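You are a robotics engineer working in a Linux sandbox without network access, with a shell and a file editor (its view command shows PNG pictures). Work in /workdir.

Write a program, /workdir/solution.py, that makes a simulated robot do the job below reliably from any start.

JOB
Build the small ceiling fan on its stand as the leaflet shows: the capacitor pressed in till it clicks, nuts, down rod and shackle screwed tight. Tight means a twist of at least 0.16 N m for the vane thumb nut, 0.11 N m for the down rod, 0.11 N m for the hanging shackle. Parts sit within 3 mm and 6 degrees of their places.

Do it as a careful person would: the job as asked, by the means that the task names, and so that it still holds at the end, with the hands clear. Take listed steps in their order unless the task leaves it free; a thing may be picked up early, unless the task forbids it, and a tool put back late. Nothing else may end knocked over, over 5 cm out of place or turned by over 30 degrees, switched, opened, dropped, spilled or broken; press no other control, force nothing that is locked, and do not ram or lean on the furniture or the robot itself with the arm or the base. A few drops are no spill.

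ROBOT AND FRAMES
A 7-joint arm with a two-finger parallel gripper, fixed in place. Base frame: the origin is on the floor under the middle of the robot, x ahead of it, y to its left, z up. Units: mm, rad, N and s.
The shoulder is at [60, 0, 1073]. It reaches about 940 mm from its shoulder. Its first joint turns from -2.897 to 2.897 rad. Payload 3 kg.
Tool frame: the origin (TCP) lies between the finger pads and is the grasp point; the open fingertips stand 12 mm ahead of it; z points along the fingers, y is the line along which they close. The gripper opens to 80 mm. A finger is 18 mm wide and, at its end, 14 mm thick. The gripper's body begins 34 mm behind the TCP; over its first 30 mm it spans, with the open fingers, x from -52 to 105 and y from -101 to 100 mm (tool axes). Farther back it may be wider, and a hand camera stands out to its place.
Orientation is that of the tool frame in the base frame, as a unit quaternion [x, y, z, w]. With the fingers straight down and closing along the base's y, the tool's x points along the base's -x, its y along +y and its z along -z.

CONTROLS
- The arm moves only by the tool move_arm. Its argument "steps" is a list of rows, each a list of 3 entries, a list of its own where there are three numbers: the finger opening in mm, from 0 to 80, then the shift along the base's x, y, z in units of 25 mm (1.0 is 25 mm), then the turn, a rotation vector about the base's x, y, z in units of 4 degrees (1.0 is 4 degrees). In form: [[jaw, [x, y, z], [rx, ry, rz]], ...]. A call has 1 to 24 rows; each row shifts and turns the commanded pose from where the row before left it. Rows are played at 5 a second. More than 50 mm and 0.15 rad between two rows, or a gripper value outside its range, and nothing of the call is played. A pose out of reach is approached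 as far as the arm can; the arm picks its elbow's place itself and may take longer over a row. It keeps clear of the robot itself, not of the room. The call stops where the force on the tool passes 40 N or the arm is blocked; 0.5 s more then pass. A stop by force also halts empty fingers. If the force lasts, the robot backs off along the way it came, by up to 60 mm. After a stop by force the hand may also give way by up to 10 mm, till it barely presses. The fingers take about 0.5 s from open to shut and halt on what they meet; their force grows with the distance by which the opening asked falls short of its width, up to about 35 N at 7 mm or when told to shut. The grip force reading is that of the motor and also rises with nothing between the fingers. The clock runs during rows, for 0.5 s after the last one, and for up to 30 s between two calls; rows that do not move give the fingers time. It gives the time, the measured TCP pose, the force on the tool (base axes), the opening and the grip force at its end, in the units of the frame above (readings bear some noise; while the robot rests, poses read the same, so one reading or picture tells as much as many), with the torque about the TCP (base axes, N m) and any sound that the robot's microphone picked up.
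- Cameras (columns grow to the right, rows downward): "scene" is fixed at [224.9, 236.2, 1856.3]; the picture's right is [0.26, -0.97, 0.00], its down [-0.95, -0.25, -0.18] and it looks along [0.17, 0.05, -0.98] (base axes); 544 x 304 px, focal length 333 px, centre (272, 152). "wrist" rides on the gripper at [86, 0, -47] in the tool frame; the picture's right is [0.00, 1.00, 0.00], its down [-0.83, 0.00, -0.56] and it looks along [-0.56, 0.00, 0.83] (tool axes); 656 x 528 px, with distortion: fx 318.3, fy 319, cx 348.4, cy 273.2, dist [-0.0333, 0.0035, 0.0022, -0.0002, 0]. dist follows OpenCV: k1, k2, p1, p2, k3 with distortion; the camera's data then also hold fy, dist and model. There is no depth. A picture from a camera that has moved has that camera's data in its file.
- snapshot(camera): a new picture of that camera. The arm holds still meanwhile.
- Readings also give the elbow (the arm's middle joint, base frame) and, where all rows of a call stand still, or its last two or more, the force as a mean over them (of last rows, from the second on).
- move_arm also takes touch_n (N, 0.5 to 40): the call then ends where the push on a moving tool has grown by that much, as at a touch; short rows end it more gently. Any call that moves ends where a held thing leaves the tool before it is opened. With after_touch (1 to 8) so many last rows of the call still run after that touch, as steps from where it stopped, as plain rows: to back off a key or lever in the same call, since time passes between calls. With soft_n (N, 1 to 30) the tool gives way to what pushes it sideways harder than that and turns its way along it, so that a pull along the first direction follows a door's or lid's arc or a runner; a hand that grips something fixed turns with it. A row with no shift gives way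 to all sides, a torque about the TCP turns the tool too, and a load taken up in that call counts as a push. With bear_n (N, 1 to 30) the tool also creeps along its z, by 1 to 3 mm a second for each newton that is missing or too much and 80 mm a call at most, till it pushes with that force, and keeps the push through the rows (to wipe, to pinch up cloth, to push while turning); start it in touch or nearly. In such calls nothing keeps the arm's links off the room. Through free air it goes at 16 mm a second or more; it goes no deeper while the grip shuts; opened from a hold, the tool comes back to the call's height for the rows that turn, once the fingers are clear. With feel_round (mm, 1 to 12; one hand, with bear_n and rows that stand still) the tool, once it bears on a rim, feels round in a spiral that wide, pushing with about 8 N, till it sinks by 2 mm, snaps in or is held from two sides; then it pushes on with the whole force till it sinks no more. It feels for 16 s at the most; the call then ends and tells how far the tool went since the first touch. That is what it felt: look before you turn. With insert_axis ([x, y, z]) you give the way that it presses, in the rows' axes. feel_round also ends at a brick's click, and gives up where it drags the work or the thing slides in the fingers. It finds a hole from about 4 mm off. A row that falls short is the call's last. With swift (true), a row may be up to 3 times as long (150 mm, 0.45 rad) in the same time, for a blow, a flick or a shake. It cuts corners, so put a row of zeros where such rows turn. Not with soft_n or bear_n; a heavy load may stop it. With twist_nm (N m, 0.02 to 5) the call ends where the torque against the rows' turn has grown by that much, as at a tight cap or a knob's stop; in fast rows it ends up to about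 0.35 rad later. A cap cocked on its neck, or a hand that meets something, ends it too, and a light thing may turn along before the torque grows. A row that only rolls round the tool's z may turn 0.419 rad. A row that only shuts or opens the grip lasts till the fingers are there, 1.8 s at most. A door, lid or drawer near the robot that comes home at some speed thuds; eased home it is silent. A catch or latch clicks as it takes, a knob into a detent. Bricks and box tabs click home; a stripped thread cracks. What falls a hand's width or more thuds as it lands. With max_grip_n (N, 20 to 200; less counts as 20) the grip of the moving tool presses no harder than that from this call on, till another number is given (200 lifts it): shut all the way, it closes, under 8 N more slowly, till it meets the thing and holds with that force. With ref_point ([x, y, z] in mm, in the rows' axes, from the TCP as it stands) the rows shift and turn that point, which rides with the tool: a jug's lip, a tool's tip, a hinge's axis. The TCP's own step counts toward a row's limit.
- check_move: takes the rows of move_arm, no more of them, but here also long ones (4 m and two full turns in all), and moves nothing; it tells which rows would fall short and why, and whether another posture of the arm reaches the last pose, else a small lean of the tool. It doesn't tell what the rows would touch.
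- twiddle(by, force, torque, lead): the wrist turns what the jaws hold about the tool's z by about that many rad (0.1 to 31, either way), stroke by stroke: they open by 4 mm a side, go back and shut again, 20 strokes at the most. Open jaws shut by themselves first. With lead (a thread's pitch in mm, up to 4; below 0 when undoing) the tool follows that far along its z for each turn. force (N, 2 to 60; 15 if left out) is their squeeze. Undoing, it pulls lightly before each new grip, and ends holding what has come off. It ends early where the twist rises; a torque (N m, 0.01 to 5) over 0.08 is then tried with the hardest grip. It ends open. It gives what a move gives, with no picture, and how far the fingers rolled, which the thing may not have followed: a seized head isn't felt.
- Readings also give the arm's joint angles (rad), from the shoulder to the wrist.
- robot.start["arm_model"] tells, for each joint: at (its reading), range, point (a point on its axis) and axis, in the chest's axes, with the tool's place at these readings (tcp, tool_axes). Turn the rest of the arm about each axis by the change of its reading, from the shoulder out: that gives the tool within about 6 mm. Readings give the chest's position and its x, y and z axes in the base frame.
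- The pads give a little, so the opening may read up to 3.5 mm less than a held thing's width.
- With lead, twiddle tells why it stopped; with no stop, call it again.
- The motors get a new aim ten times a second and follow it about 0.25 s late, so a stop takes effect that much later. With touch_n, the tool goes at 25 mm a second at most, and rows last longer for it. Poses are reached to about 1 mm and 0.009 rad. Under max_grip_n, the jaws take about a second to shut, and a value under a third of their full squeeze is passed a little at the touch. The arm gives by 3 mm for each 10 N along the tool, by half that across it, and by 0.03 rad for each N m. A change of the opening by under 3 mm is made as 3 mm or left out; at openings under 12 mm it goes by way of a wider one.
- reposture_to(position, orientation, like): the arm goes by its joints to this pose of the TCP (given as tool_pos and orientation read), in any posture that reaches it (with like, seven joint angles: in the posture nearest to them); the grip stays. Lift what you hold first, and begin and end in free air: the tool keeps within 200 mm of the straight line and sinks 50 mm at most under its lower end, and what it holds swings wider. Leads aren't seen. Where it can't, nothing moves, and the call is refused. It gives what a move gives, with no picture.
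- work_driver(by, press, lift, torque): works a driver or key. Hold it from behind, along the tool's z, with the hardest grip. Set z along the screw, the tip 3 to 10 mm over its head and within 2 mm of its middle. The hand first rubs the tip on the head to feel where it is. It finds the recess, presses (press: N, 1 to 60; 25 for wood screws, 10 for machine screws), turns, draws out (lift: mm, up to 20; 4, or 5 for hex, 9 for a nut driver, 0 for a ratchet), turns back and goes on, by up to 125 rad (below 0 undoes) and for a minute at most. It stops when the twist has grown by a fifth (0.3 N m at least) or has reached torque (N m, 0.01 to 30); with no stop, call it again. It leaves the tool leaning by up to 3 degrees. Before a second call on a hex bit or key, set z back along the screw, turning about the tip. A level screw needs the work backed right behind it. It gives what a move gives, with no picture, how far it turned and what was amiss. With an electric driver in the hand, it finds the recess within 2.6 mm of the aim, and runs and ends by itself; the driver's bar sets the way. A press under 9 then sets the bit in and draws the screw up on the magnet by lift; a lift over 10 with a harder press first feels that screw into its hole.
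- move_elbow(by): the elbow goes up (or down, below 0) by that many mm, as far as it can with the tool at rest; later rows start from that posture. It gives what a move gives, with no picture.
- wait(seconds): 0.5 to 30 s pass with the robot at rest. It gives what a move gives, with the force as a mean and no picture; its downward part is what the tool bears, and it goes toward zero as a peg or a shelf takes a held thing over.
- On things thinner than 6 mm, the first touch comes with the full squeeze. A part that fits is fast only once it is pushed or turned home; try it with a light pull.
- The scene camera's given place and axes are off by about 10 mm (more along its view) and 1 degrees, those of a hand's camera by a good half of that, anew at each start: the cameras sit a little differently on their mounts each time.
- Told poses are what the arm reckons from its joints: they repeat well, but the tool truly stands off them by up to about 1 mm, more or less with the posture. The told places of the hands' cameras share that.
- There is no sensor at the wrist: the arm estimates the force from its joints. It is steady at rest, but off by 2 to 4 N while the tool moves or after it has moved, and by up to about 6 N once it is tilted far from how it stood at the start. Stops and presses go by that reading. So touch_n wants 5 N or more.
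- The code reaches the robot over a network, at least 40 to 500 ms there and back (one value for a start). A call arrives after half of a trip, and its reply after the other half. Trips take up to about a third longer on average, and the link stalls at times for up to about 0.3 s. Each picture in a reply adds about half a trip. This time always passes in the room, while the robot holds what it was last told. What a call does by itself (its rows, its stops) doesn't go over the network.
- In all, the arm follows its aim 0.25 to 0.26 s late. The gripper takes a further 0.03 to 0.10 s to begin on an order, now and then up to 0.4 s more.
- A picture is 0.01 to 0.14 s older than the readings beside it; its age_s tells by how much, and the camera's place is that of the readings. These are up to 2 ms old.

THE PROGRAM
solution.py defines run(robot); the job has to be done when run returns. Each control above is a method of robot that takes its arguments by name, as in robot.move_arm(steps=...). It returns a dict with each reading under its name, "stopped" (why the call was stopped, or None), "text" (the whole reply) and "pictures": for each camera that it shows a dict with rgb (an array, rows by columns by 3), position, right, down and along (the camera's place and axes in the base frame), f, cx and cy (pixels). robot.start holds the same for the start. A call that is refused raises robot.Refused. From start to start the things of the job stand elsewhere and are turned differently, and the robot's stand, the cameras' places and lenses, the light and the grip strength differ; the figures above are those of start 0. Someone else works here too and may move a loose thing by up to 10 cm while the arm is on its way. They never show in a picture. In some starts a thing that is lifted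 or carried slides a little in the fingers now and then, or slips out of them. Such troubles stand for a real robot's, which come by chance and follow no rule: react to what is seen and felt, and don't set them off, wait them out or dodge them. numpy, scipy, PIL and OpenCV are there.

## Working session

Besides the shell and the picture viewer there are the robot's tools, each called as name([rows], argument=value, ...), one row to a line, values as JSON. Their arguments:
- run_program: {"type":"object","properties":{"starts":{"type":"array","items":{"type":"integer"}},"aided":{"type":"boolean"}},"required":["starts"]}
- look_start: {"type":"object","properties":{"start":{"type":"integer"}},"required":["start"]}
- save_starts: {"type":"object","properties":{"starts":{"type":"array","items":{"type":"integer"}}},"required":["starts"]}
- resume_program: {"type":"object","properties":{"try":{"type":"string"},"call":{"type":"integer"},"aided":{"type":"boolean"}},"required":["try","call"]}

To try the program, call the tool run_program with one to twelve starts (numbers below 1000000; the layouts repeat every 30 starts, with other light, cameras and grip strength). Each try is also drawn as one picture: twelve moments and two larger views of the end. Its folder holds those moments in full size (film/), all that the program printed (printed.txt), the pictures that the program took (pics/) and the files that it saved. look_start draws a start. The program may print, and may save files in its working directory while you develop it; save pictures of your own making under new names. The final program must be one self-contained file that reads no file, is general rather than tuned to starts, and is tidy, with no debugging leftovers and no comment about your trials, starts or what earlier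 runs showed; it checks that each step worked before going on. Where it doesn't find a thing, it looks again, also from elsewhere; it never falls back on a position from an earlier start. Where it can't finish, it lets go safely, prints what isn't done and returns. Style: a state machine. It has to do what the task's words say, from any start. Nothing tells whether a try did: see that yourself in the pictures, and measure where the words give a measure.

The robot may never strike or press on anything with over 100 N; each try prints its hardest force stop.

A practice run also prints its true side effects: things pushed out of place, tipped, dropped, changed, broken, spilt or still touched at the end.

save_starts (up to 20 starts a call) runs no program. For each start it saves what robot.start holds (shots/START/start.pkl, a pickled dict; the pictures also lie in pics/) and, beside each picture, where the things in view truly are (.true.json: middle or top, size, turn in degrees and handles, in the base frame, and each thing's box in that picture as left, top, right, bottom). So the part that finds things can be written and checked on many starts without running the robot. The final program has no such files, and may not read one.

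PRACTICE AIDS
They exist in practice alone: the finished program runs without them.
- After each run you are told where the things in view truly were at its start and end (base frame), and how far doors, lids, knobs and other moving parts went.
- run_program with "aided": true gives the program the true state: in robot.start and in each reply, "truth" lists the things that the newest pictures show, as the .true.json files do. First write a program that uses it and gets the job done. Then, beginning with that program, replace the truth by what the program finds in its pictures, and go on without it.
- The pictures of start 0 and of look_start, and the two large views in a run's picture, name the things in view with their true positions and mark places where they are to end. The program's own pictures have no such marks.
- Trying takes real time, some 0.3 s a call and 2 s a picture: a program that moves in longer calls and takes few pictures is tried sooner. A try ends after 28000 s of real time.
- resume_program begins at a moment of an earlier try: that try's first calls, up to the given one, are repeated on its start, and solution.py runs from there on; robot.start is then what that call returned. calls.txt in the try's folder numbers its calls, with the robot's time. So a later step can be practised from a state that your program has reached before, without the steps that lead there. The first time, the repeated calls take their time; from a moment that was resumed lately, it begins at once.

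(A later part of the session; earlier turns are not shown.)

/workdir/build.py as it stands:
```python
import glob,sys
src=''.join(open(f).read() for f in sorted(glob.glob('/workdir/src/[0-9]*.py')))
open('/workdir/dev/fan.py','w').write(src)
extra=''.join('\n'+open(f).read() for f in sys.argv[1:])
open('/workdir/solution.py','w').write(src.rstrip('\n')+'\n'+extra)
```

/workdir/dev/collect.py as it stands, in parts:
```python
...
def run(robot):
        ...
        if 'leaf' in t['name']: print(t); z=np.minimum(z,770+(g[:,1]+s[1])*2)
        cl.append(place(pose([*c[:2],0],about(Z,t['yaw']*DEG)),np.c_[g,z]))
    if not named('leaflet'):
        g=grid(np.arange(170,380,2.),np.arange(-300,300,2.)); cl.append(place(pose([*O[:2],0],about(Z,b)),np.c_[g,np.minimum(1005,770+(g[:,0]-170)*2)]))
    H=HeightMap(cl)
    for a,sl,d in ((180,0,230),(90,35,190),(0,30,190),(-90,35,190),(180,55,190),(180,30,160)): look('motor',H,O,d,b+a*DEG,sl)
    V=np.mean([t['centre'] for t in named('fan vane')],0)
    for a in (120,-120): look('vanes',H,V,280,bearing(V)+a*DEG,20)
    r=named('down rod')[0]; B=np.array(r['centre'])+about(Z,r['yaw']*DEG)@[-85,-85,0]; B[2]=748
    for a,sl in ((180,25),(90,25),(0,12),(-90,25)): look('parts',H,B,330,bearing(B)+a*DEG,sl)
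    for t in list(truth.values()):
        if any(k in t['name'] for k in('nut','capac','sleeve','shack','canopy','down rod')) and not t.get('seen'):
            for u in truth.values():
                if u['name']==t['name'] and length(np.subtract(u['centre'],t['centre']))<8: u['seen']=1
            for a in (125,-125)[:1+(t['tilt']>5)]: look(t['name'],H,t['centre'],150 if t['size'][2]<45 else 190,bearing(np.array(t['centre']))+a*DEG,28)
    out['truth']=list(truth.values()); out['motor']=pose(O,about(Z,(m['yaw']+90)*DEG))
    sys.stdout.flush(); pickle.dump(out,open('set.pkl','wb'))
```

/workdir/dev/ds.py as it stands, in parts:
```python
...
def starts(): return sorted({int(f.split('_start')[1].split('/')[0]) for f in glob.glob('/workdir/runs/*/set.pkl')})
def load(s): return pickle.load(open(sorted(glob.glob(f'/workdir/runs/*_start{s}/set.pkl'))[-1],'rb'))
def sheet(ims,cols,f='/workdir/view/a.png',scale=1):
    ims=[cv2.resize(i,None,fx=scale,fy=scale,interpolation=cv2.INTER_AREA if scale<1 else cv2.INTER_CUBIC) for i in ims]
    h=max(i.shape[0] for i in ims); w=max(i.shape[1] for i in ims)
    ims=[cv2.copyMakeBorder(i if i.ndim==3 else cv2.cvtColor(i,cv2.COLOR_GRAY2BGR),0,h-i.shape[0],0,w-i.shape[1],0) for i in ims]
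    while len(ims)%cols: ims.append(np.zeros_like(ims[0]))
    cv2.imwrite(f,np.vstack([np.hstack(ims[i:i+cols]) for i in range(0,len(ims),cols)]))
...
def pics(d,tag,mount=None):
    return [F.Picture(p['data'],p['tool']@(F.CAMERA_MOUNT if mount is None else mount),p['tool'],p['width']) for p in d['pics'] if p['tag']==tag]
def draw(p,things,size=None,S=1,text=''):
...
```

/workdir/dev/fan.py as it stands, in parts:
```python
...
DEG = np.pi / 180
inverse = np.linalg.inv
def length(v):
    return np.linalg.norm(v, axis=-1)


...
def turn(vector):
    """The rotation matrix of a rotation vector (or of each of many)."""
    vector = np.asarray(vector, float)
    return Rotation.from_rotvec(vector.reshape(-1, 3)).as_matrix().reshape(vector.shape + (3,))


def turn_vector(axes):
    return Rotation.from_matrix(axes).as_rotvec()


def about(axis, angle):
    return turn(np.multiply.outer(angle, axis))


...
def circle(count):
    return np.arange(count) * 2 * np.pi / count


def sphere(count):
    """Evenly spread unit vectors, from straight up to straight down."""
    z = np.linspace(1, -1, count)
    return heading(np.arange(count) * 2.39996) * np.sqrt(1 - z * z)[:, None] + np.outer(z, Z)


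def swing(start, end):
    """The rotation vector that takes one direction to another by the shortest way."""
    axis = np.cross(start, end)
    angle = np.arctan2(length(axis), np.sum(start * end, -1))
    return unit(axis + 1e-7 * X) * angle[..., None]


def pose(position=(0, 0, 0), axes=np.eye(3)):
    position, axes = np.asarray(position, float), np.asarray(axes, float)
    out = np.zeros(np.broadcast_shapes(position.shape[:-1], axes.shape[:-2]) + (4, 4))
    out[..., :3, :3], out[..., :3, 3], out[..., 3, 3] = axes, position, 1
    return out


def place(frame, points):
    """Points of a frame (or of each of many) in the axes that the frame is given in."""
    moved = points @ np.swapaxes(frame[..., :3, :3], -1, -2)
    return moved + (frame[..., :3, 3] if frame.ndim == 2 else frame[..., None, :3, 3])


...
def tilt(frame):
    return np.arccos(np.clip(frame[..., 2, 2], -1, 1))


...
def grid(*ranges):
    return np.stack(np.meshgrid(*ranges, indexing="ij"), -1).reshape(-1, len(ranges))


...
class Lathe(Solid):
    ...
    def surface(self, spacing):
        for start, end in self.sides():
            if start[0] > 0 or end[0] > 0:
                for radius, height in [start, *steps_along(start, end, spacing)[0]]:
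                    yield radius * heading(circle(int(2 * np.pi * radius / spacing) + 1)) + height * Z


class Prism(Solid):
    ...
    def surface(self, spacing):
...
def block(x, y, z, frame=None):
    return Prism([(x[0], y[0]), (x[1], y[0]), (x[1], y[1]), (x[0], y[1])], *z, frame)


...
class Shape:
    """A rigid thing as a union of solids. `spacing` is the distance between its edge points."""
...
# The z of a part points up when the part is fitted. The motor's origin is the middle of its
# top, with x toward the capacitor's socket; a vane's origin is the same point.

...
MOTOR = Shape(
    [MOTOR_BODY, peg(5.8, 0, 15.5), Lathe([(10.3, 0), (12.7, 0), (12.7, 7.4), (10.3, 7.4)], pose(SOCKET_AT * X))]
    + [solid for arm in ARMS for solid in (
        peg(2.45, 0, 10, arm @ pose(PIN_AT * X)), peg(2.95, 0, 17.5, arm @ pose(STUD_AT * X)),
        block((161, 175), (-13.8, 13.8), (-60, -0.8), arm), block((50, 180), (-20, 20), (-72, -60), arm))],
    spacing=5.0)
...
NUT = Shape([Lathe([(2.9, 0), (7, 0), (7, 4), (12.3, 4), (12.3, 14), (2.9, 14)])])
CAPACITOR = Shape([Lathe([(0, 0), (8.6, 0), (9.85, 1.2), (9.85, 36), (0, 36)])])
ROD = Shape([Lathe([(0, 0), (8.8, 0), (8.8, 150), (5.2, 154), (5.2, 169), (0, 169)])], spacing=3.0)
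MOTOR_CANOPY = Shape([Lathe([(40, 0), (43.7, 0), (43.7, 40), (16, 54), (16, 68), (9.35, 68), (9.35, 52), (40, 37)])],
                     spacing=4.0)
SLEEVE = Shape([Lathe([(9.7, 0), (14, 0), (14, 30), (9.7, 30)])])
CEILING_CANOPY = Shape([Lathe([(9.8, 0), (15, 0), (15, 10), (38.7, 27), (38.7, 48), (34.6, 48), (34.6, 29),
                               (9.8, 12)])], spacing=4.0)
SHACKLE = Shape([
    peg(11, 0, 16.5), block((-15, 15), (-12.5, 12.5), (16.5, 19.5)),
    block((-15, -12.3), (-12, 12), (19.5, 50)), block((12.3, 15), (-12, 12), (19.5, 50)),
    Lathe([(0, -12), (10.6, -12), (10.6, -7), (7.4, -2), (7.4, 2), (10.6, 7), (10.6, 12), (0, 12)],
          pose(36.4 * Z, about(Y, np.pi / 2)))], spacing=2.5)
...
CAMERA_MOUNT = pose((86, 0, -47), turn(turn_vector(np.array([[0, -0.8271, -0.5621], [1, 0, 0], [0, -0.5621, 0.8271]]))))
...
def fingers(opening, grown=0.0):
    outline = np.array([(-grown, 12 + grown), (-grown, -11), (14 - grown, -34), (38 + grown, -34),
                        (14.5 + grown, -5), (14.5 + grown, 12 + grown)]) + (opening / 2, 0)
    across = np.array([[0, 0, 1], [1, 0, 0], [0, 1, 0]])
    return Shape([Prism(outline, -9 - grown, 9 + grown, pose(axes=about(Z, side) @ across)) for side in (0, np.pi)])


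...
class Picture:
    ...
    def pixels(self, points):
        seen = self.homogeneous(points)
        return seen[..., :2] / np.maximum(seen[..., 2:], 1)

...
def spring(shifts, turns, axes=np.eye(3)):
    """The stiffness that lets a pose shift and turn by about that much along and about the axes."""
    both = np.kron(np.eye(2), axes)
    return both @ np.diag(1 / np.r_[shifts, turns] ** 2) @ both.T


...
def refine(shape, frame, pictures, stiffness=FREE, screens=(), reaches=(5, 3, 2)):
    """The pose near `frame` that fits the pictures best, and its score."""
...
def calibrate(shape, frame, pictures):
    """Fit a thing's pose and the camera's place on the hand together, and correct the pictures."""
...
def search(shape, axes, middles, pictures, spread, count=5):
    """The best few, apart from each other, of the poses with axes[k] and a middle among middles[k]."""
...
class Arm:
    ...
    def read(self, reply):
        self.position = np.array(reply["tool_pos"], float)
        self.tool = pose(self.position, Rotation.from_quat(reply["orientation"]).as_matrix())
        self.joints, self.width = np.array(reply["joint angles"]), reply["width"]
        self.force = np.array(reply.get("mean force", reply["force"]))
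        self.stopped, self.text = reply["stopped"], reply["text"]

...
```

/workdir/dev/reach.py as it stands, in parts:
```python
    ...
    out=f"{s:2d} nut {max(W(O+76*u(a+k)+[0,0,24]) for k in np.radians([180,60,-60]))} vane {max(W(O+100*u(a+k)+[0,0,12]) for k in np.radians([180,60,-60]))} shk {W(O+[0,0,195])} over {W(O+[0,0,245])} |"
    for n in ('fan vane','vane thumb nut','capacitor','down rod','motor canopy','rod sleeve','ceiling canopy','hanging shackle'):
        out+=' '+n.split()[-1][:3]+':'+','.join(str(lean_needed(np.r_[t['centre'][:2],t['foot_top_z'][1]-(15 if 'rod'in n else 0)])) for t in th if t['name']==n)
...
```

View /workdir/view/a.png

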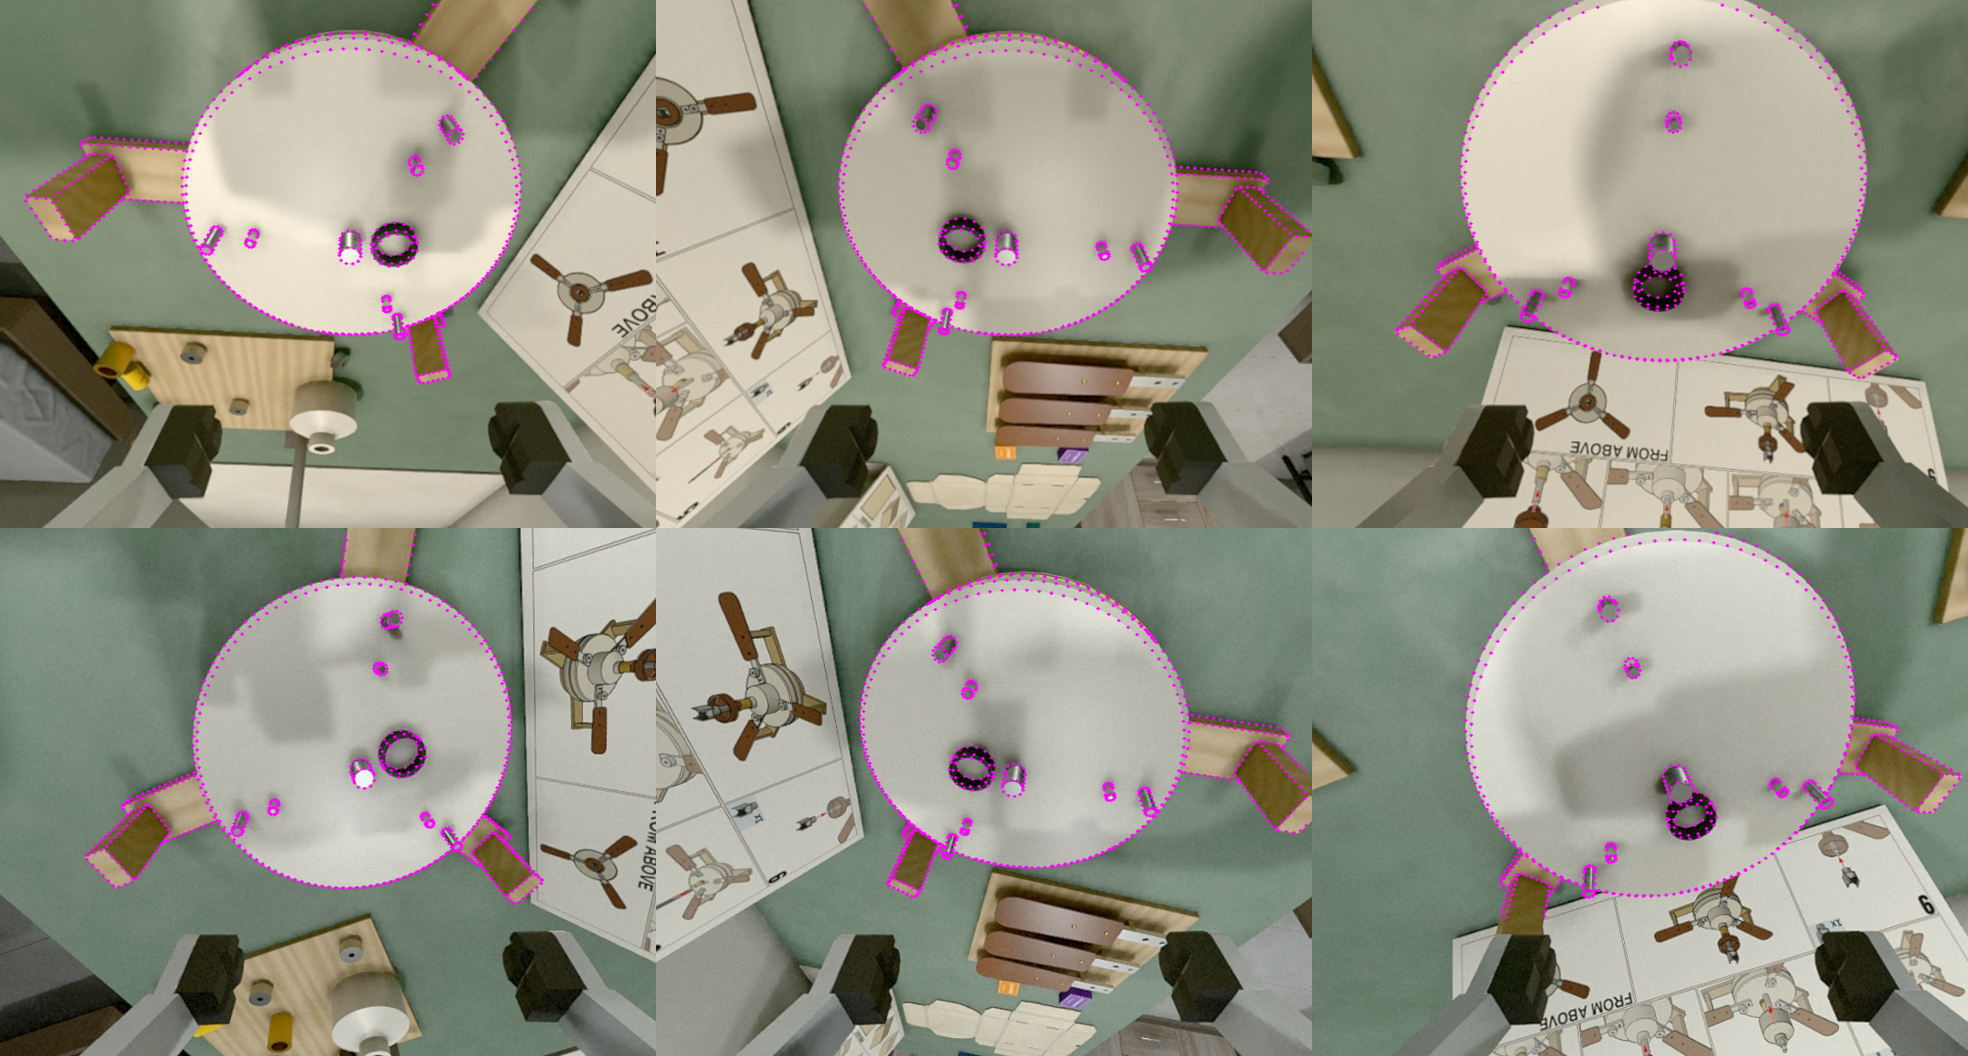

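```bash
cd /workdir/dev; cat > t2.py <<'EOF'
from ds import *
from fan import *
cal=pickle.load(open('cal.pkl','rb')); ims=[]; res=[]
def pads(j,t=11.0,w=9.,b=-11,y0=0,y1=9.7,y2=14.4):
    return Shape([block((-w,w),(j/2+y0,j/2+y1),(b,t),pose(axes=about(Z,a))) for a in(0,np.pi)]+[block((-w,w),(j/2+y1,j/2+y2),(-5,t),pose(axes=about(Z,a))) for a in(0,np.pi)],1.0)
for s in starts():
    d=load(s); P=pics(d,'motor',cal[s][0])
    for p in P: p.camera=cal[s][0]; p.screens=[]
    sh=pads(80); M,sc=refine(sh,pose(),P,spring((3,3,3),(1e-5,1e-5,.05))); print(s,'%.2f'%sc,M[:3,3],turn_vector(M[:3,:3])/DEG); res.append(M[:3,3])
    if s in(0,2,28): ims.append(draw(P[1],[(sh,M)],S=3)[1100:1560,400:1700])
print(np.mean(res,0),np.std(res,0)); sheet(ims,1)
EOF
python t2.py
```

```text
0 0.41 [-0.16 -0.06  0.05] [ 0.   -0.   -0.12]
1 0.40 [-0.64  0.36 -1.21] [ 0.  -0.   0.1]
2 0.43 [-0.86 -0.43  0.14] [ 0.   -0.   -0.45]
3 0.37 [-0.29  0.02 -0.73] [-0.   -0.   -0.08]
4 0.36 [-0.77  0.21  0.29] [-0.   -0.   -0.16]
5 0.33 [-0.91 -0.04 -0.01] [-0.   -0.   -0.25]
6 0.40 [-0.5  -0.4  -0.54] [ 0.   -0.   -0.09]
7 0.39 [-0.42  0.1  -0.66] [-0.   -0.   -0.01]
8 0.42 [-0.52 -0.31 -0.65] [ 0.  -0.  -0.5]
9 0.46 [-0.3   0.01 -0.83] [-0.   -0.   -0.17]
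10 0.42 [-0.36 -0.12 -0.64] [ 0.   -0.   -0.24]
28 0.44 [-0.47  0.15 -0.95] [ 0.   -0.   -0.16]
[-0.52 -0.04 -0.48] [0.23 0.23 0.46]
```

View /workdir/view/a.png

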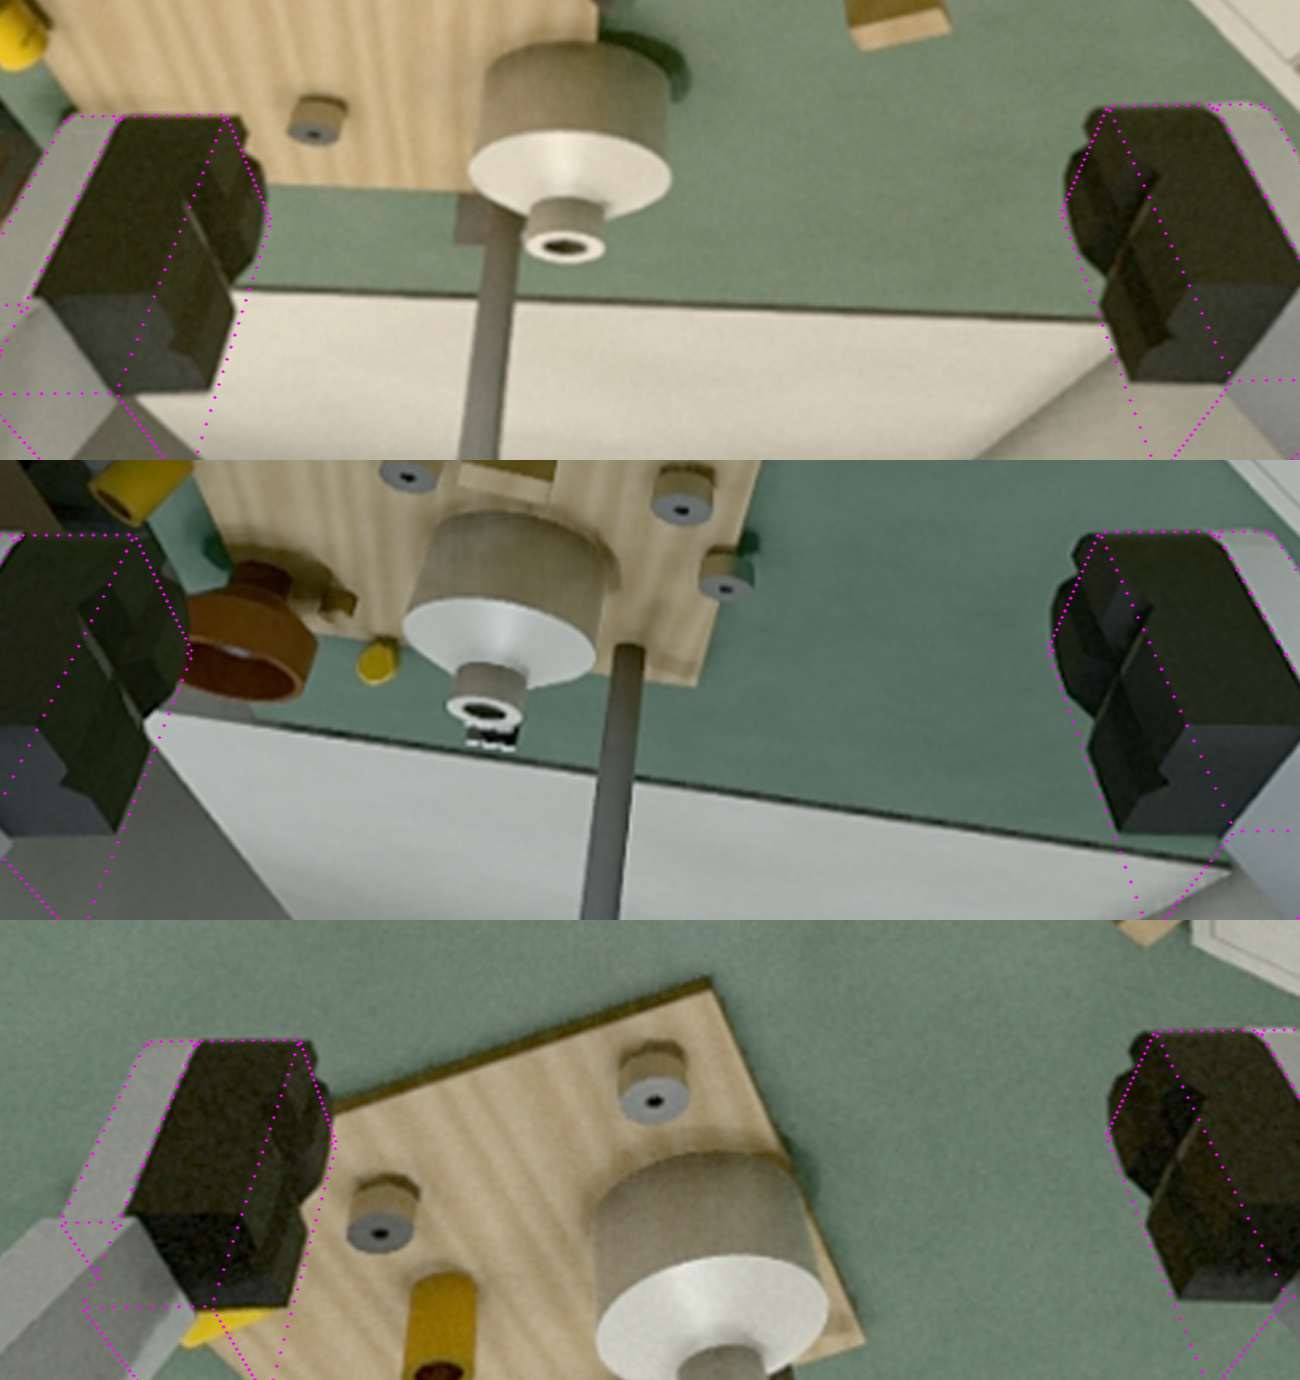

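```bash
cd /workdir; python - <<'EOF'
s=open('/workdir/src/30_catalogue.py').read()
s=s.replace('''[(-grown, 12 + grown), (-grown, -11), (14 - grown, -34), (38 + grown, -34),''','''[(-grown, 12 + grown), (-grown, -6), (14 - grown, -34), (38 + grown, -34),''')
open('/workdir/src/30_catalogue.py','w').write(s)
EOF
python build.py dev/collect.py; cd dev; cat > t3.py <<'EOF'
from ds import *
from fan import *
import time,sys
cal=pickle.load(open('cal.pkl','rb')); ims=[]; gt={}
SH={'vane thumb nut':NUT,'capacitor':CAPACITOR,'rod sleeve':SLEEVE,'hanging shackle':SHACKLE,'down rod':ROD,'motor canopy':MOTOR_CANOPY,'ceiling canopy':CEILING_CANOPY}
A1=turn(swing(Z,sphere(190))); A2=(turn(swing(Z,sphere(130)))[:,None]@about(Z,circle(8)/2)).reshape(-1,3,3)
for s in starts():
    d=load(s); P=pics(d,'parts',cal[s][0]); gt[s]=[]; seen=[]
    for t in d['truth']:
        if t['name'] not in SH or any(length(np.subtract(t['centre'],c))<5 for c in seen): continue
        seen.append(t['centre']); sh=SH[t['name']]; A=A2 if sh is SHACKLE else A1; t0=time.time()
        if sh is ROD: A=A[:1]
        drop=-((sh.surface(4.)-sh.middle)@A[:,2].T).min(0)
        g=grid(np.arange(-8,9,2.)+t['centre'][0]+1,np.arange(-8,9,2.)+t['centre'][1]-1,np.array([740,748.]))
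        c=search(sh,A,g+drop[:,None,None]*Z,P,1.5,6); t1=time.time()
        r=[refine(sh,M,P,reaches=(4,3,2)) for M in c]; k=int(np.argmax([x[1] for x in r])); M,sc=r[k]
        C=[p for p in pics(d,t['name'],cal[s][0]) if length(p.pixels(np.array(t['centre']))-[348,234])<25]
        M2,sc2=refine(sh,M,P+C)
        e=place(M2,sh.middle)-t['centre']; dt=tilt(M2)/DEG-t['tilt']
        if length(e)>1.6 or abs(dt)>2.5 or k>1: print(s,t['name'][-8:],t['tilt'],'k',k,np.array([x[1] for x in r]),'%.2f'%sc2,e,'dt %.0f'%dt,'%.1fs %.1fs'%(t1-t0,time.time()-t1)); ims.append(draw((C+P)[0],[(sh,M2)],size=220,text=f"{s} {t['tilt']}"))
        gt[s].append((t,M2,sc,sc2))
pickle.dump(gt,open('gt.pkl','wb')); sheet(ims,8)
for n in SH: print(n,np.percentile([x[2] for v in gt.values() for x in v if x[0]['name']==n],[0,25,50,100]))
EOF
time python t3.py
```

```text
0 r canopy 0 k 2 [0.84 0.85 0.85 0.85 0.85 0.85] 0.81 [-0.17  0.96 -0.27] dt 0 1.6s 0.4s
0 d sleeve 0 k 0 [0.85 0.85 0.84 0.84 0.84 0.84] 0.80 [-0.71  0.31 -0.54] dt 179 1.1s 0.2s
0 g canopy 0 k 3 [0.8  0.8  0.44 0.8  0.8  0.8 ] 0.75 [-0.47  0.64 -0.69] dt 0 0.6s 0.3s
0 humb nut 0 k 3 [0.75 0.75 0.75 0.75 0.75 0.47] 0.74 [ 0.06  0.54 -0.38] dt 1 0.1s 0.3s
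0 apacitor 90 k 5 [0.8  0.8  0.81 0.8  0.8  0.81] 0.78 [-0.19  0.06 -0.62] dt -2 0.2s 0.2s
0  shackle 96 k 2 [0.54 0.54 0.54 0.48 0.39 0.4 ] 0.47 [-0.47  1.42  0.17] dt 1 1.4s 0.8s
1 d sleeve 0 k 3 [0.8 0.8 0.8 0.8 0.8 0.8] 0.74 [-1.05 -0.01  0.05] dt 180 0.9s 0.2s
1 g canopy 0 k 4 [0.8  0.79 0.8  0.45 0.8  0.8 ] 0.76 [-0.7   0.2   0.04] dt 0 0.4s 0.3s
1 humb nut 0 k 2 [0.74 0.73 0.74 0.72 0.54 0.48] 0.71 [-0.28 -0.15 -0.14] dt 1 0.1s 0.2s
1 apacitor 90 k 2 [0.77 0.81 0.81 0.81 0.77 0.58] 0.74 [-1.43 -0.76  0.3 ] dt 0 0.1s 0.2s
2 r canopy 0 k 3 [0.81 0.81 0.81 0.81 0.8  0.81] 0.77 [ 0.51  0.49 -1.21] dt 0 1.2s 0.4s
2 d sleeve 21 k 5 [0.73 0.73 0.73 0.73 0.73 0.73] 0.57 [ 1.31 -0.53 -3.24] dt 138 0.9s 0.2s
2 g canopy 0 k 1 [0.75 0.75 0.75 0.75 0.42 0.71] 0.67 [ 1.68 -0.14 -2.08] dt 1 0.1s 0.3s
2 humb nut 0 k 3 [0.73 0.72 0.69 0.73 0.73 0.47] 0.63 [-0.15  0.84  0.02] dt 0 0.3s 0.2s
2 humb nut 0 k 0 [0.75 0.75 0.75 0.73 0.75 0.75] 0.77 [ 0.49  0.1  -1.89] dt 1 0.1s 0.2s
2 apacitor 113 k 3 [0.82 0.8  0.79 0.82 0.51 0.5 ] 0.60 [ 1.95  0.7  -2.77] dt -43 0.1s 0.2s
2 down rod 0 k 0 [0.63 0.53 0.48 0.34 0.37 0.43] 0.56 [-0.8   1.46  1.14] dt 0 0.0s 0.3s
2  shackle 0 k 1 [0.63 0.63 0.44 0.39 0.42 0.41] 0.58 [ 0.95  0.93 -2.64] dt 1 0.4s 0.8s
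3 humb nut 0 k 1 [0.76 0.76 0.75 0.76 0.7  0.5 ] 0.76 [-0.95 -0.22  0.03] dt 3 0.1s 0.2s
3 apacitor 90 k 5 [0.76 0.75 0.76 0.74 0.76 0.77] 0.75 [ 0.09  0.86 -1.  ] dt 1 0.1s 0.2s
3  shackle 78 k 1 [0.48 0.48 0.36 0.47 0.42 0.4 ] 0.50 [ 0.28  0.84 -1.36] dt 2 0.4s 0.8s
4 r canopy 0 k 4 [0.86 0.86 0.86 0.86 0.86 0.86] 0.80 [-0.33  0.89  0.06] dt 0 1.2s 0.3s
4 d sleeve 0 k 2 [0.76 0.75 0.76 0.57 0.75 0.75] 0.73 [-0.97  0.72  0.18] dt 180 0.3s 0.2s
4  shackle 90 k 4 [0.6  0.57 0.61 0.68 0.68 0.61] 0.62 [-0.28  0.99  0.53] dt 1 0.4s 0.8s
5 r canopy 10 k 3 [0.84 0.84 0.8  0.84 0.84 0.84] 0.81 [-1.59  1.53 -0.12] dt 0 1.2s 0.4s
5 d sleeve 0 k 4 [0.78 0.78 0.78 0.59 0.78 0.78] 0.74 [-0.41  0.48 -0.57] dt 0 0.6s 0.2s
5 g canopy 0 k 4 [0.79 0.8  0.8  0.43 0.8  0.79] 0.75 [-0.11  0.91 -0.44] dt 0 0.6s 0.3s
5 humb nut 0 k 2 [0.73 0.73 0.73 0.73 0.71 0.4 ] 0.73 [-1.1   0.96 -0.42] dt 3 0.1s 0.2s
5 humb nut 0 k 0 [0.71 0.71 0.49 0.46 0.71 0.71] 0.73 [-0.89  0.3  -0.26] dt 3 0.1s 0.2s
5 apacitor 90 k 4 [0.77 0.72 0.77 0.72 0.77 0.53] 0.71 [-0.76  1.3  -0.2 ] dt -2 0.1s 0.2s
5 down rod 0 k 0 [0.64 0.56 0.5  0.4  0.27 0.41] 0.60 [-1.32  1.44  0.15] dt 0 0.0s 0.3s
5  shackle 90 k 0 [0.64 0.63 0.63 0.6  0.63 0.63] 0.58 [ 0.2   0.17 -2.73] dt 8 0.5s 0.9s
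6 d sleeve 0 k 2 [0.77 0.77 0.77 0.58 0.77 0.77] 0.74 [-0.39 -0.3  -0.81] dt 180 0.9s 0.2s
6 humb nut 0 k 3 [0.74 0.72 0.74 0.74 0.74 0.74] 0.77 [ 0.22 -0.68 -0.7 ] dt 1 0.1s 0.2s
6 apacitor 90 k 3 [0.8  0.79 0.79 0.8  0.8  0.69] 0.75 [ 0.56 -0.91 -0.55] dt 1 0.1s 0.4s
6  shackle 90 k 2 [0.51 0.63 0.64 0.53 0.64 0.63] 0.64 [ 0.58  0.17 -0.05] dt 2 0.8s 1.0s
7 d sleeve 0 k 5 [0.82 0.82 0.82 0.82 0.71 0.82] 0.79 [-0.6   0.53 -0.55] dt 180 0.9s 0.2s
7 humb nut 0 k 2 [0.74 0.74 0.74 0.74 0.74 0.71] 0.76 [ 0.44  0.46 -0.83] dt 0 0.1s 0.3s
7  shackle 90 k 5 [0.59 0.6  0.64 0.6  0.64 0.64] 0.61 [ 0.43  0.25 -0.15] dt 1 0.6s 0.8s
8 r canopy 0 k 3 [0.85 0.85 0.85 0.85 0.67 0.84] 0.83 [-0.16 -0.29 -0.41] dt 0 1.2s 0.3s
8 d sleeve 0 k 5 [0.87 0.87 0.87 0.87 0.87 0.87] 0.87 [0.01 0.75 0.13] dt 180 0.9s 0.2s
8 g canopy 52 k 4 [0.75 0.74 0.75 0.74 0.75 0.35] 0.73 [-0.61  0.04  0.09] dt -0 0.4s 0.3s
8  shackle 90 k 2 [0.61 0.67 0.68 0.67 0.46 0.61] 0.62 [-1.76  0.42 -2.93] dt 7 0.5s 0.8s
9 r canopy 0 k 3 [0.86 0.86 0.86 0.86 0.72 0.55] 0.83 [-1.2   0.26 -0.25] dt 0 1.1s 0.3s
9 d sleeve 0 k 5 [0.87 0.87 0.87 0.87 0.87 0.87] 0.83 [-0.38  0.1  -0.62] dt 180 1.2s 0.2s
9 g canopy 0 k 3 [0.83 0.83 0.83 0.83 0.83 0.83] 0.79 [-0.93  0.34 -0.26] dt 0 0.1s 0.3s
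9 apacitor 90 k 3 [0.8  0.8  0.8  0.8  0.61 0.79] 0.80 [-0.99  0.28 -0.1 ] dt 2 0.1s 0.2s
10 d sleeve 90 k 2 [0.7  0.7  0.7  0.46 0.45 0.44] 0.71 [ 0.23  0.28 -1.47] dt -1 0.9s 0.3s
10 g canopy 0 k 5 [0.91 0.91 0.9  0.86 0.5  0.91] 0.85 [-0.21  0.15  0.08] dt 0 0.4s 0.3s
10 humb nut 0 k 2 [0.83 0.83 0.83 0.83 0.83 0.57] 0.84 [-0.47  0.29 -0.28] dt 1 0.1s 0.3s
10 humb nut 0 k 4 [0.82 0.82 0.8  0.82 0.82 0.82] 0.83 [-0.5   0.23 -0.17] dt 2 0.1s 0.3s
28 r canopy 0 k 2 [0.86 0.86 0.87 0.86 0.86 0.48] 0.81 [-0.66  0.12 -0.13] dt 0 1.3s 0.4s
28 d sleeve 0 k 4 [0.84 0.84 0.84 0.84 0.84 0.84] 0.79 [-0.31 -0.03  0.04] dt 1 1.2s 0.2s
28 g canopy 0 k 3 [0.84 0.84 0.54 0.84 0.42 0.78] 0.82 [ 0.16  0.03 -0.17] dt 0 0.1s 0.3s
28 humb nut 0 k 2 [0.8  0.81 0.81 0.8  0.8  0.39] 0.83 [-0.4   0.42 -0.33] dt 1 0.1s 0.3s
28 humb nut 0 k 3 [0.8  0.8  0.8  0.81 0.8  0.8 ] 0.79 [-0.78 -0.1   0.12] dt 1 0.1s 0.3s
vane thumb nut [0.65 0.74 0.76 0.85]
capacitor [0.77 0.8  0.81 0.84]
rod sleeve [0.7  0.77 0.8  0.87]
hanging shackle [0.48 0.61 0.64 0.72]
down rod [0.61 0.64 0.67 0.74]
motor canopy [0.81 0.83 0.85 0.88]
ceiling canopy [0.71 0.77 0.8  0.91]
real	1m19.188s
user	1m20.292s
sys	0m0.790s
```

View /workdir/view/a.png

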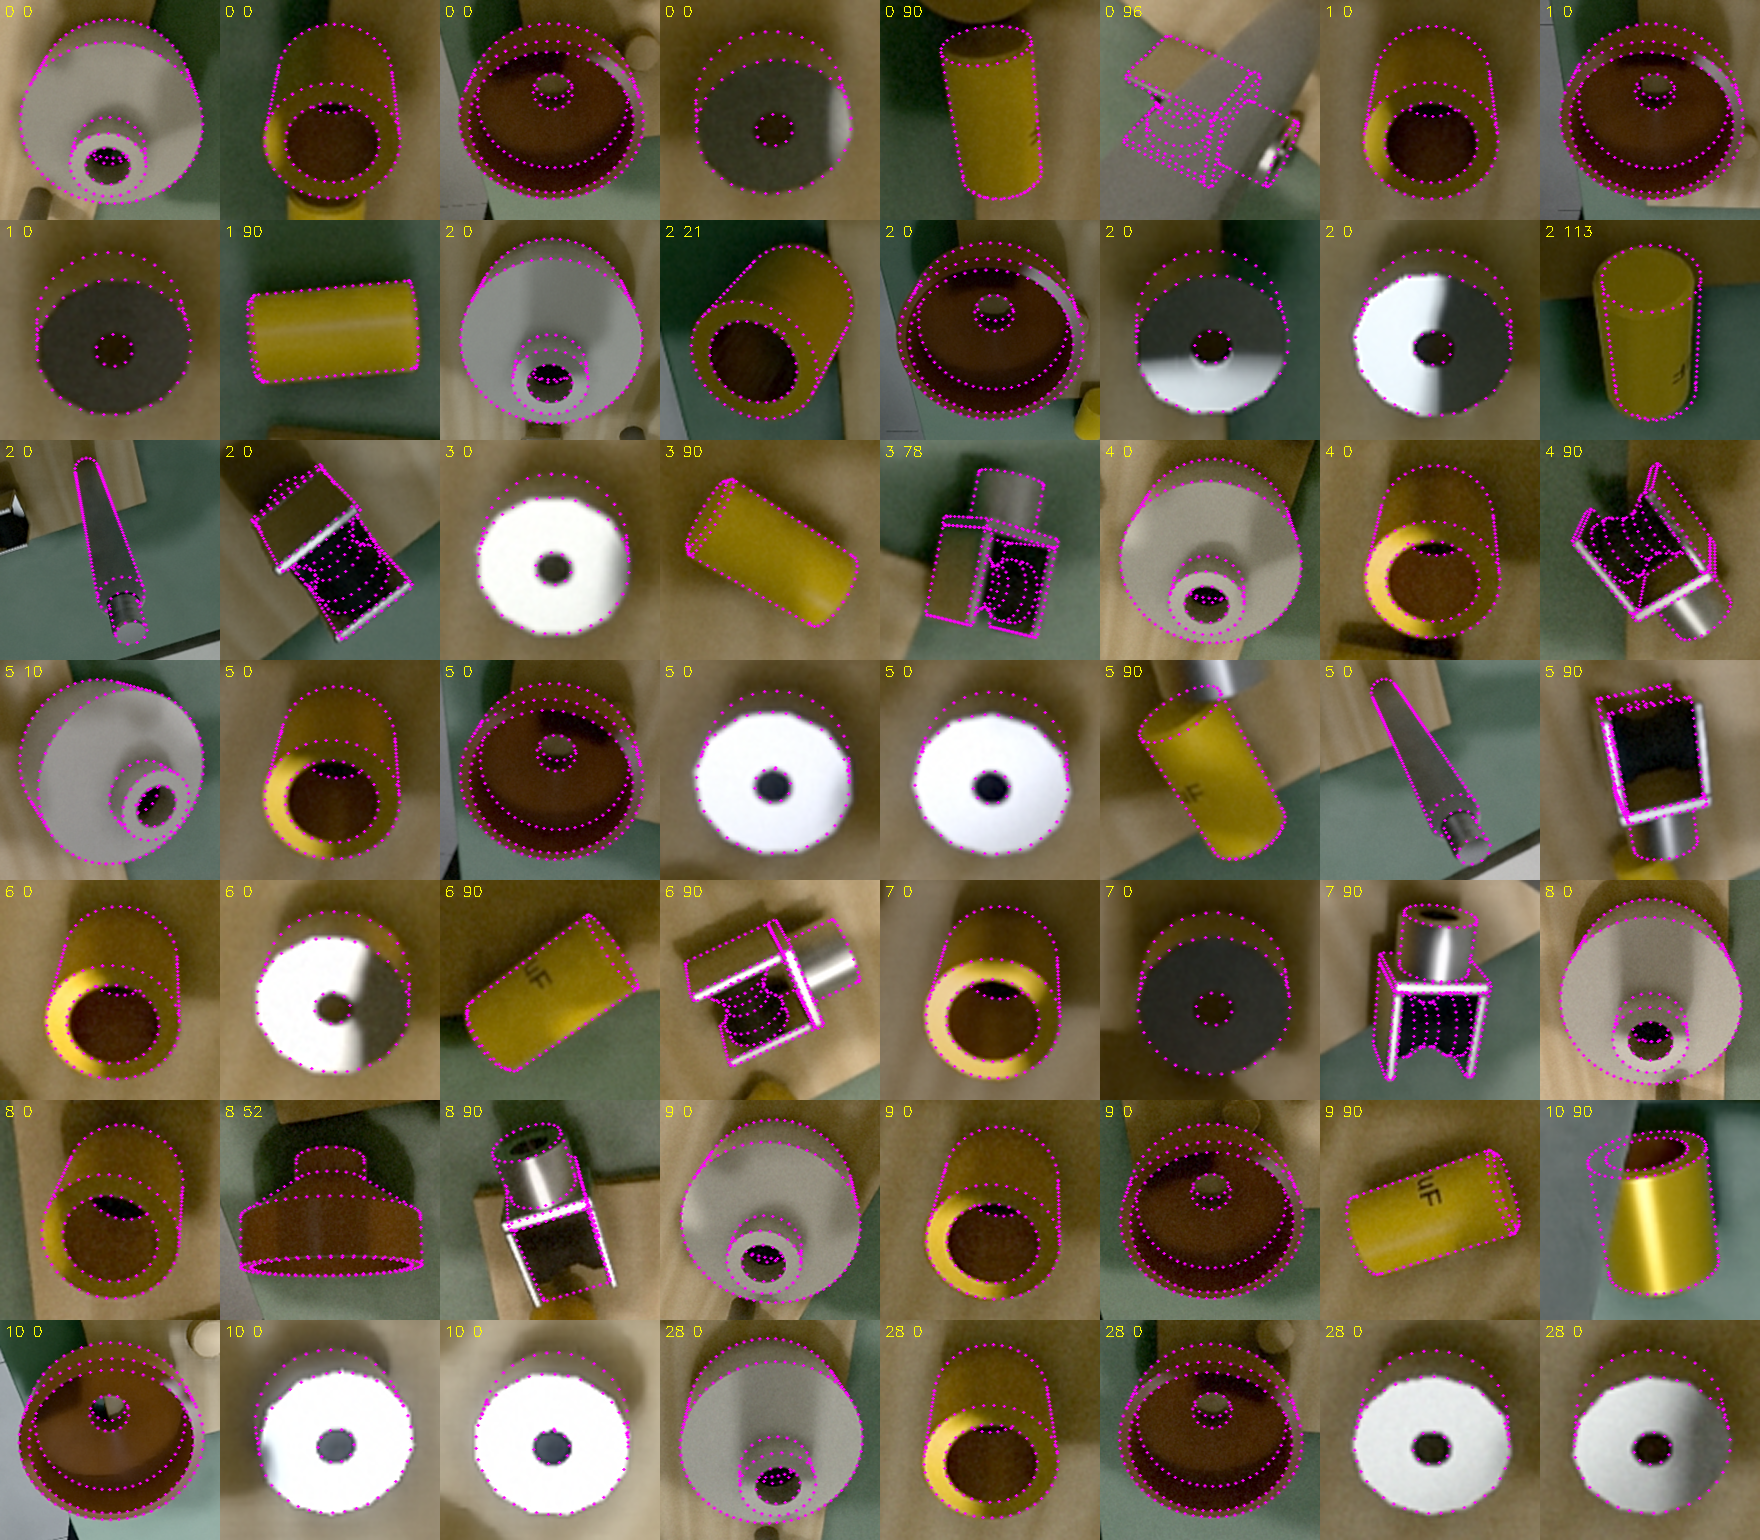

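```bash
cd /workdir/dev; cat > t4.py <<'EOF'
from ds import *
from fan import *
cal=pickle.load(open('cal.pkl','rb')); gt=pickle.load(open('gt.pkl','rb'))
for s in (2,5,0):
    d=load(s); mount,M=cal[s]
    print(s,'offset',d['start']['pictures']['wrist']['f'],[ (p['tool']-p['told'])[:3,3].round(1).tolist() for p in d['pics'][3:13]],[p['data']['age_s'] for p in d['pics'][3:13]])
    P=pics(d,'motor',mount)+pics(d,'over',mount)[:2]+pics(d,'parts',mount)
    for p in P:
        m,sc=refine(MOTOR,M,[p],spring((5,5,5),(.1,.1,.1)),reaches=(6,4,3,2)); print('  %.2f'%sc,(m-M)[:3,3],turn_vector(m[:3,:3]@M[:3,:3].T)/DEG)
    M2,sc=calibrate(MOTOR,M,P); h=inverse(CAMERA_MOUNT)@inverse(P[0].tool)@P[0].camera; print(sc,h[:3,3],turn_vector(h[:3,:3])/DEG,(M2-d['motor'])[:2,3])
    h=inverse(CAMERA_MOUNT)@mount; print(sc,h[:3,3],turn_vector(h[:3,:3])/DEG)
EOF
python t4.py
```

```text
2 offset 318.3 [[0.2, -0.1, -0.3], [-0.1, -0.1, 0.0], [-0.5, -0.1, 0.0], [-0.3, 0.1, -0.0], [-0.2, -0.0, -0.2], [-0.3, -0.0, -0.1], [0.2, -0.3, -0.1], [-0.4, 0.2, 0.1], [-0.2, 0.0, -0.2], [-0.4, -0.5, -0.3]] [0.051, 0.05, 0.02, 0.049, 0.031, 0.047, 0.023, 0.024, 0.031, 0.034]
  0.82 [ 0.18 -0.99 -0.23] [ 0.61  0.09 -0.26]
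  0.78 [-0.13 -0.57 -0.33] [ 0.38 -0.09  0.09]
  0.84 [ 0.14 -0.14  0.66] [ 0.05 -0.46  0.02]
  0.84 [0.02 0.16 0.58] [-0.14 -0.25  0.01]
  0.76 [-0.43  0.23  0.18] [-0.19  0.01  0.19]
  0.83 [-0.01 -0.16 -0.24] [ 0.2  0.1 -0. ]
  0.82 [-1.39 -0.6   0.04] [ 0.13 -0.   -0.11]
  0.84 [ 0.34  1.93 -1.61] [-0.03  0.14 -0.04]
  0.82 [-3.1  -0.04 -3.66] [-0.1   0.05  0.02]
  0.76 [ 7.21 -6.94  7.94] [ 3.39 12.46  0.4 ]
  0.79 [-1.89 -2.53 -2.76] [-0.07 -0.45 -0.11]
  0.78 [-3.3  -2.86 -1.53] [-0.15  0.06 -0.04]
0.6951639247750674 [ 1.59  1.35 12.78] [-0.58  0.2   0.16] [-0.52  1.47]
0.6951639247750674 [ 1.08  2.07 12.83] [-0.35  0.47 -0.29]
5 offset 318.3 [[0.2, -0.2, 0.5], [-0.1, -0.6, 0.2], [-0.4, -0.1, 0.2], [-0.2, -0.2, 0.5], [-0.3, -0.2, 0.5], [-0.1, -0.1, 0.5], [0.0, -0.3, 0.4], [-0.0, 0.0, 0.2], [0.2, -0.1, 0.6], [0.3, -0.3, 0.7]] [0.027, 0.03, 0.045, 0.03, 0.045, 0.046, 0.041, 0.027, 0.033, 0.055]
  0.71 [ 0.27 -0.21  0.03] [ 0.16  0.15 -0.03]
  0.74 [-0.05 -0.27  0.02] [-0.11  0.01 -0.01]
  0.77 [-0.01  0.14  0.25] [-0.02 -0.09  0.01]
  0.76 [ 0.06 -0.04  0.14] [-0.12 -0.09 -0.03]
  0.72 [-0.62  0.26 -0.17] [-0.24  0.15 -0.03]
  0.76 [ 0.13  0.16 -0.1 ] [-0.13  0.09 -0.  ]
  0.75 [-0.84 -0.5   1.14] [ 0.12 -0.01 -0.  ]
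  0.76 [ 1.49  0.75 -1.75] [ 0.24 -0.31  0.39]
  0.69 [-2.5  -1.81  0.49] [ 0.02 -0.1  -0.09]
  0.00 [0. 0. 0.] [0. 0. 0.]
  0.73 [-1.09 -0.5  -0.64] [-0.28  0.23  0.07]
  0.75 [-1.05 -0.89 -1.15] [ 0.01  0.1  -0.11]
0.7065041904939486 [0.69 1.3  1.99] [ 0.33  0.32 -0.08] [-0.81  0.27]
0.7065041904939486 [0.56 1.69 2.02] [ 0.44  0.4  -0.26]
0 offset 318.3 [[0.1, 0.4, 0.4], [0.3, 0.1, 0.4], [-0.4, 0.0, 0.2], [-0.1, 0.2, 0.5], [0.1, 0.1, 0.3], [-0.1, 0.5, 1.3], [0.1, 0.3, 0.4], [-0.1, 0.5, 0.1], [0.1, 0.0, 0.3], [-0.2, -0.2, 0.2]] [0.082, 0.086, 0.092, 0.094, 0.095, 0.107, 0.08, 0.093, 0.098, 0.086]
  0.76 [-0.34 -0.36  0.09] [ 0.2  -0.05  0.01]
  0.76 [ 0.11 -0.03 -0.31] [-0.07 -0.11 -0.03]
  0.80 [-0.06  0.06 -0.35] [-0.17  0.04  0.02]
  0.74 [ 0.08  0.02 -0.1 ] [ 0.14  0.13 -0.01]
  0.75 [ 0.08 -0.04  0.01] [ 0.03 -0.02 -0.03]
  0.76 [-0.1   0.02  0.51] [ 0.22 -0.13 -0.01]
  0.75 [-0.4  -0.35  1.46] [ 0.09 -0.04 -0.03]
  0.81 [-0.2   0.29 -1.12] [ 0.3  -0.13  0.05]
  0.75 [-0.38  0.13 -0.58] [-0.16 -0.29 -0.23]
  0.00 [0. 0. 0.] [0. 0. 0.]
  0.77 [-0.59  0.21 -0.76] [-0.06 -0.03  0.14]
  0.79 [ 0.56 -0.52  0.88] [ 0.24  0.08 -0.06]
0.7421765138745389 [-1.85 -3.79  4.68] [0.11 0.16 0.42] [-0.06  0.32]
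0.7421765138745389 [-2.03 -3.97  4.72] [0.07 0.21 0.43]
```

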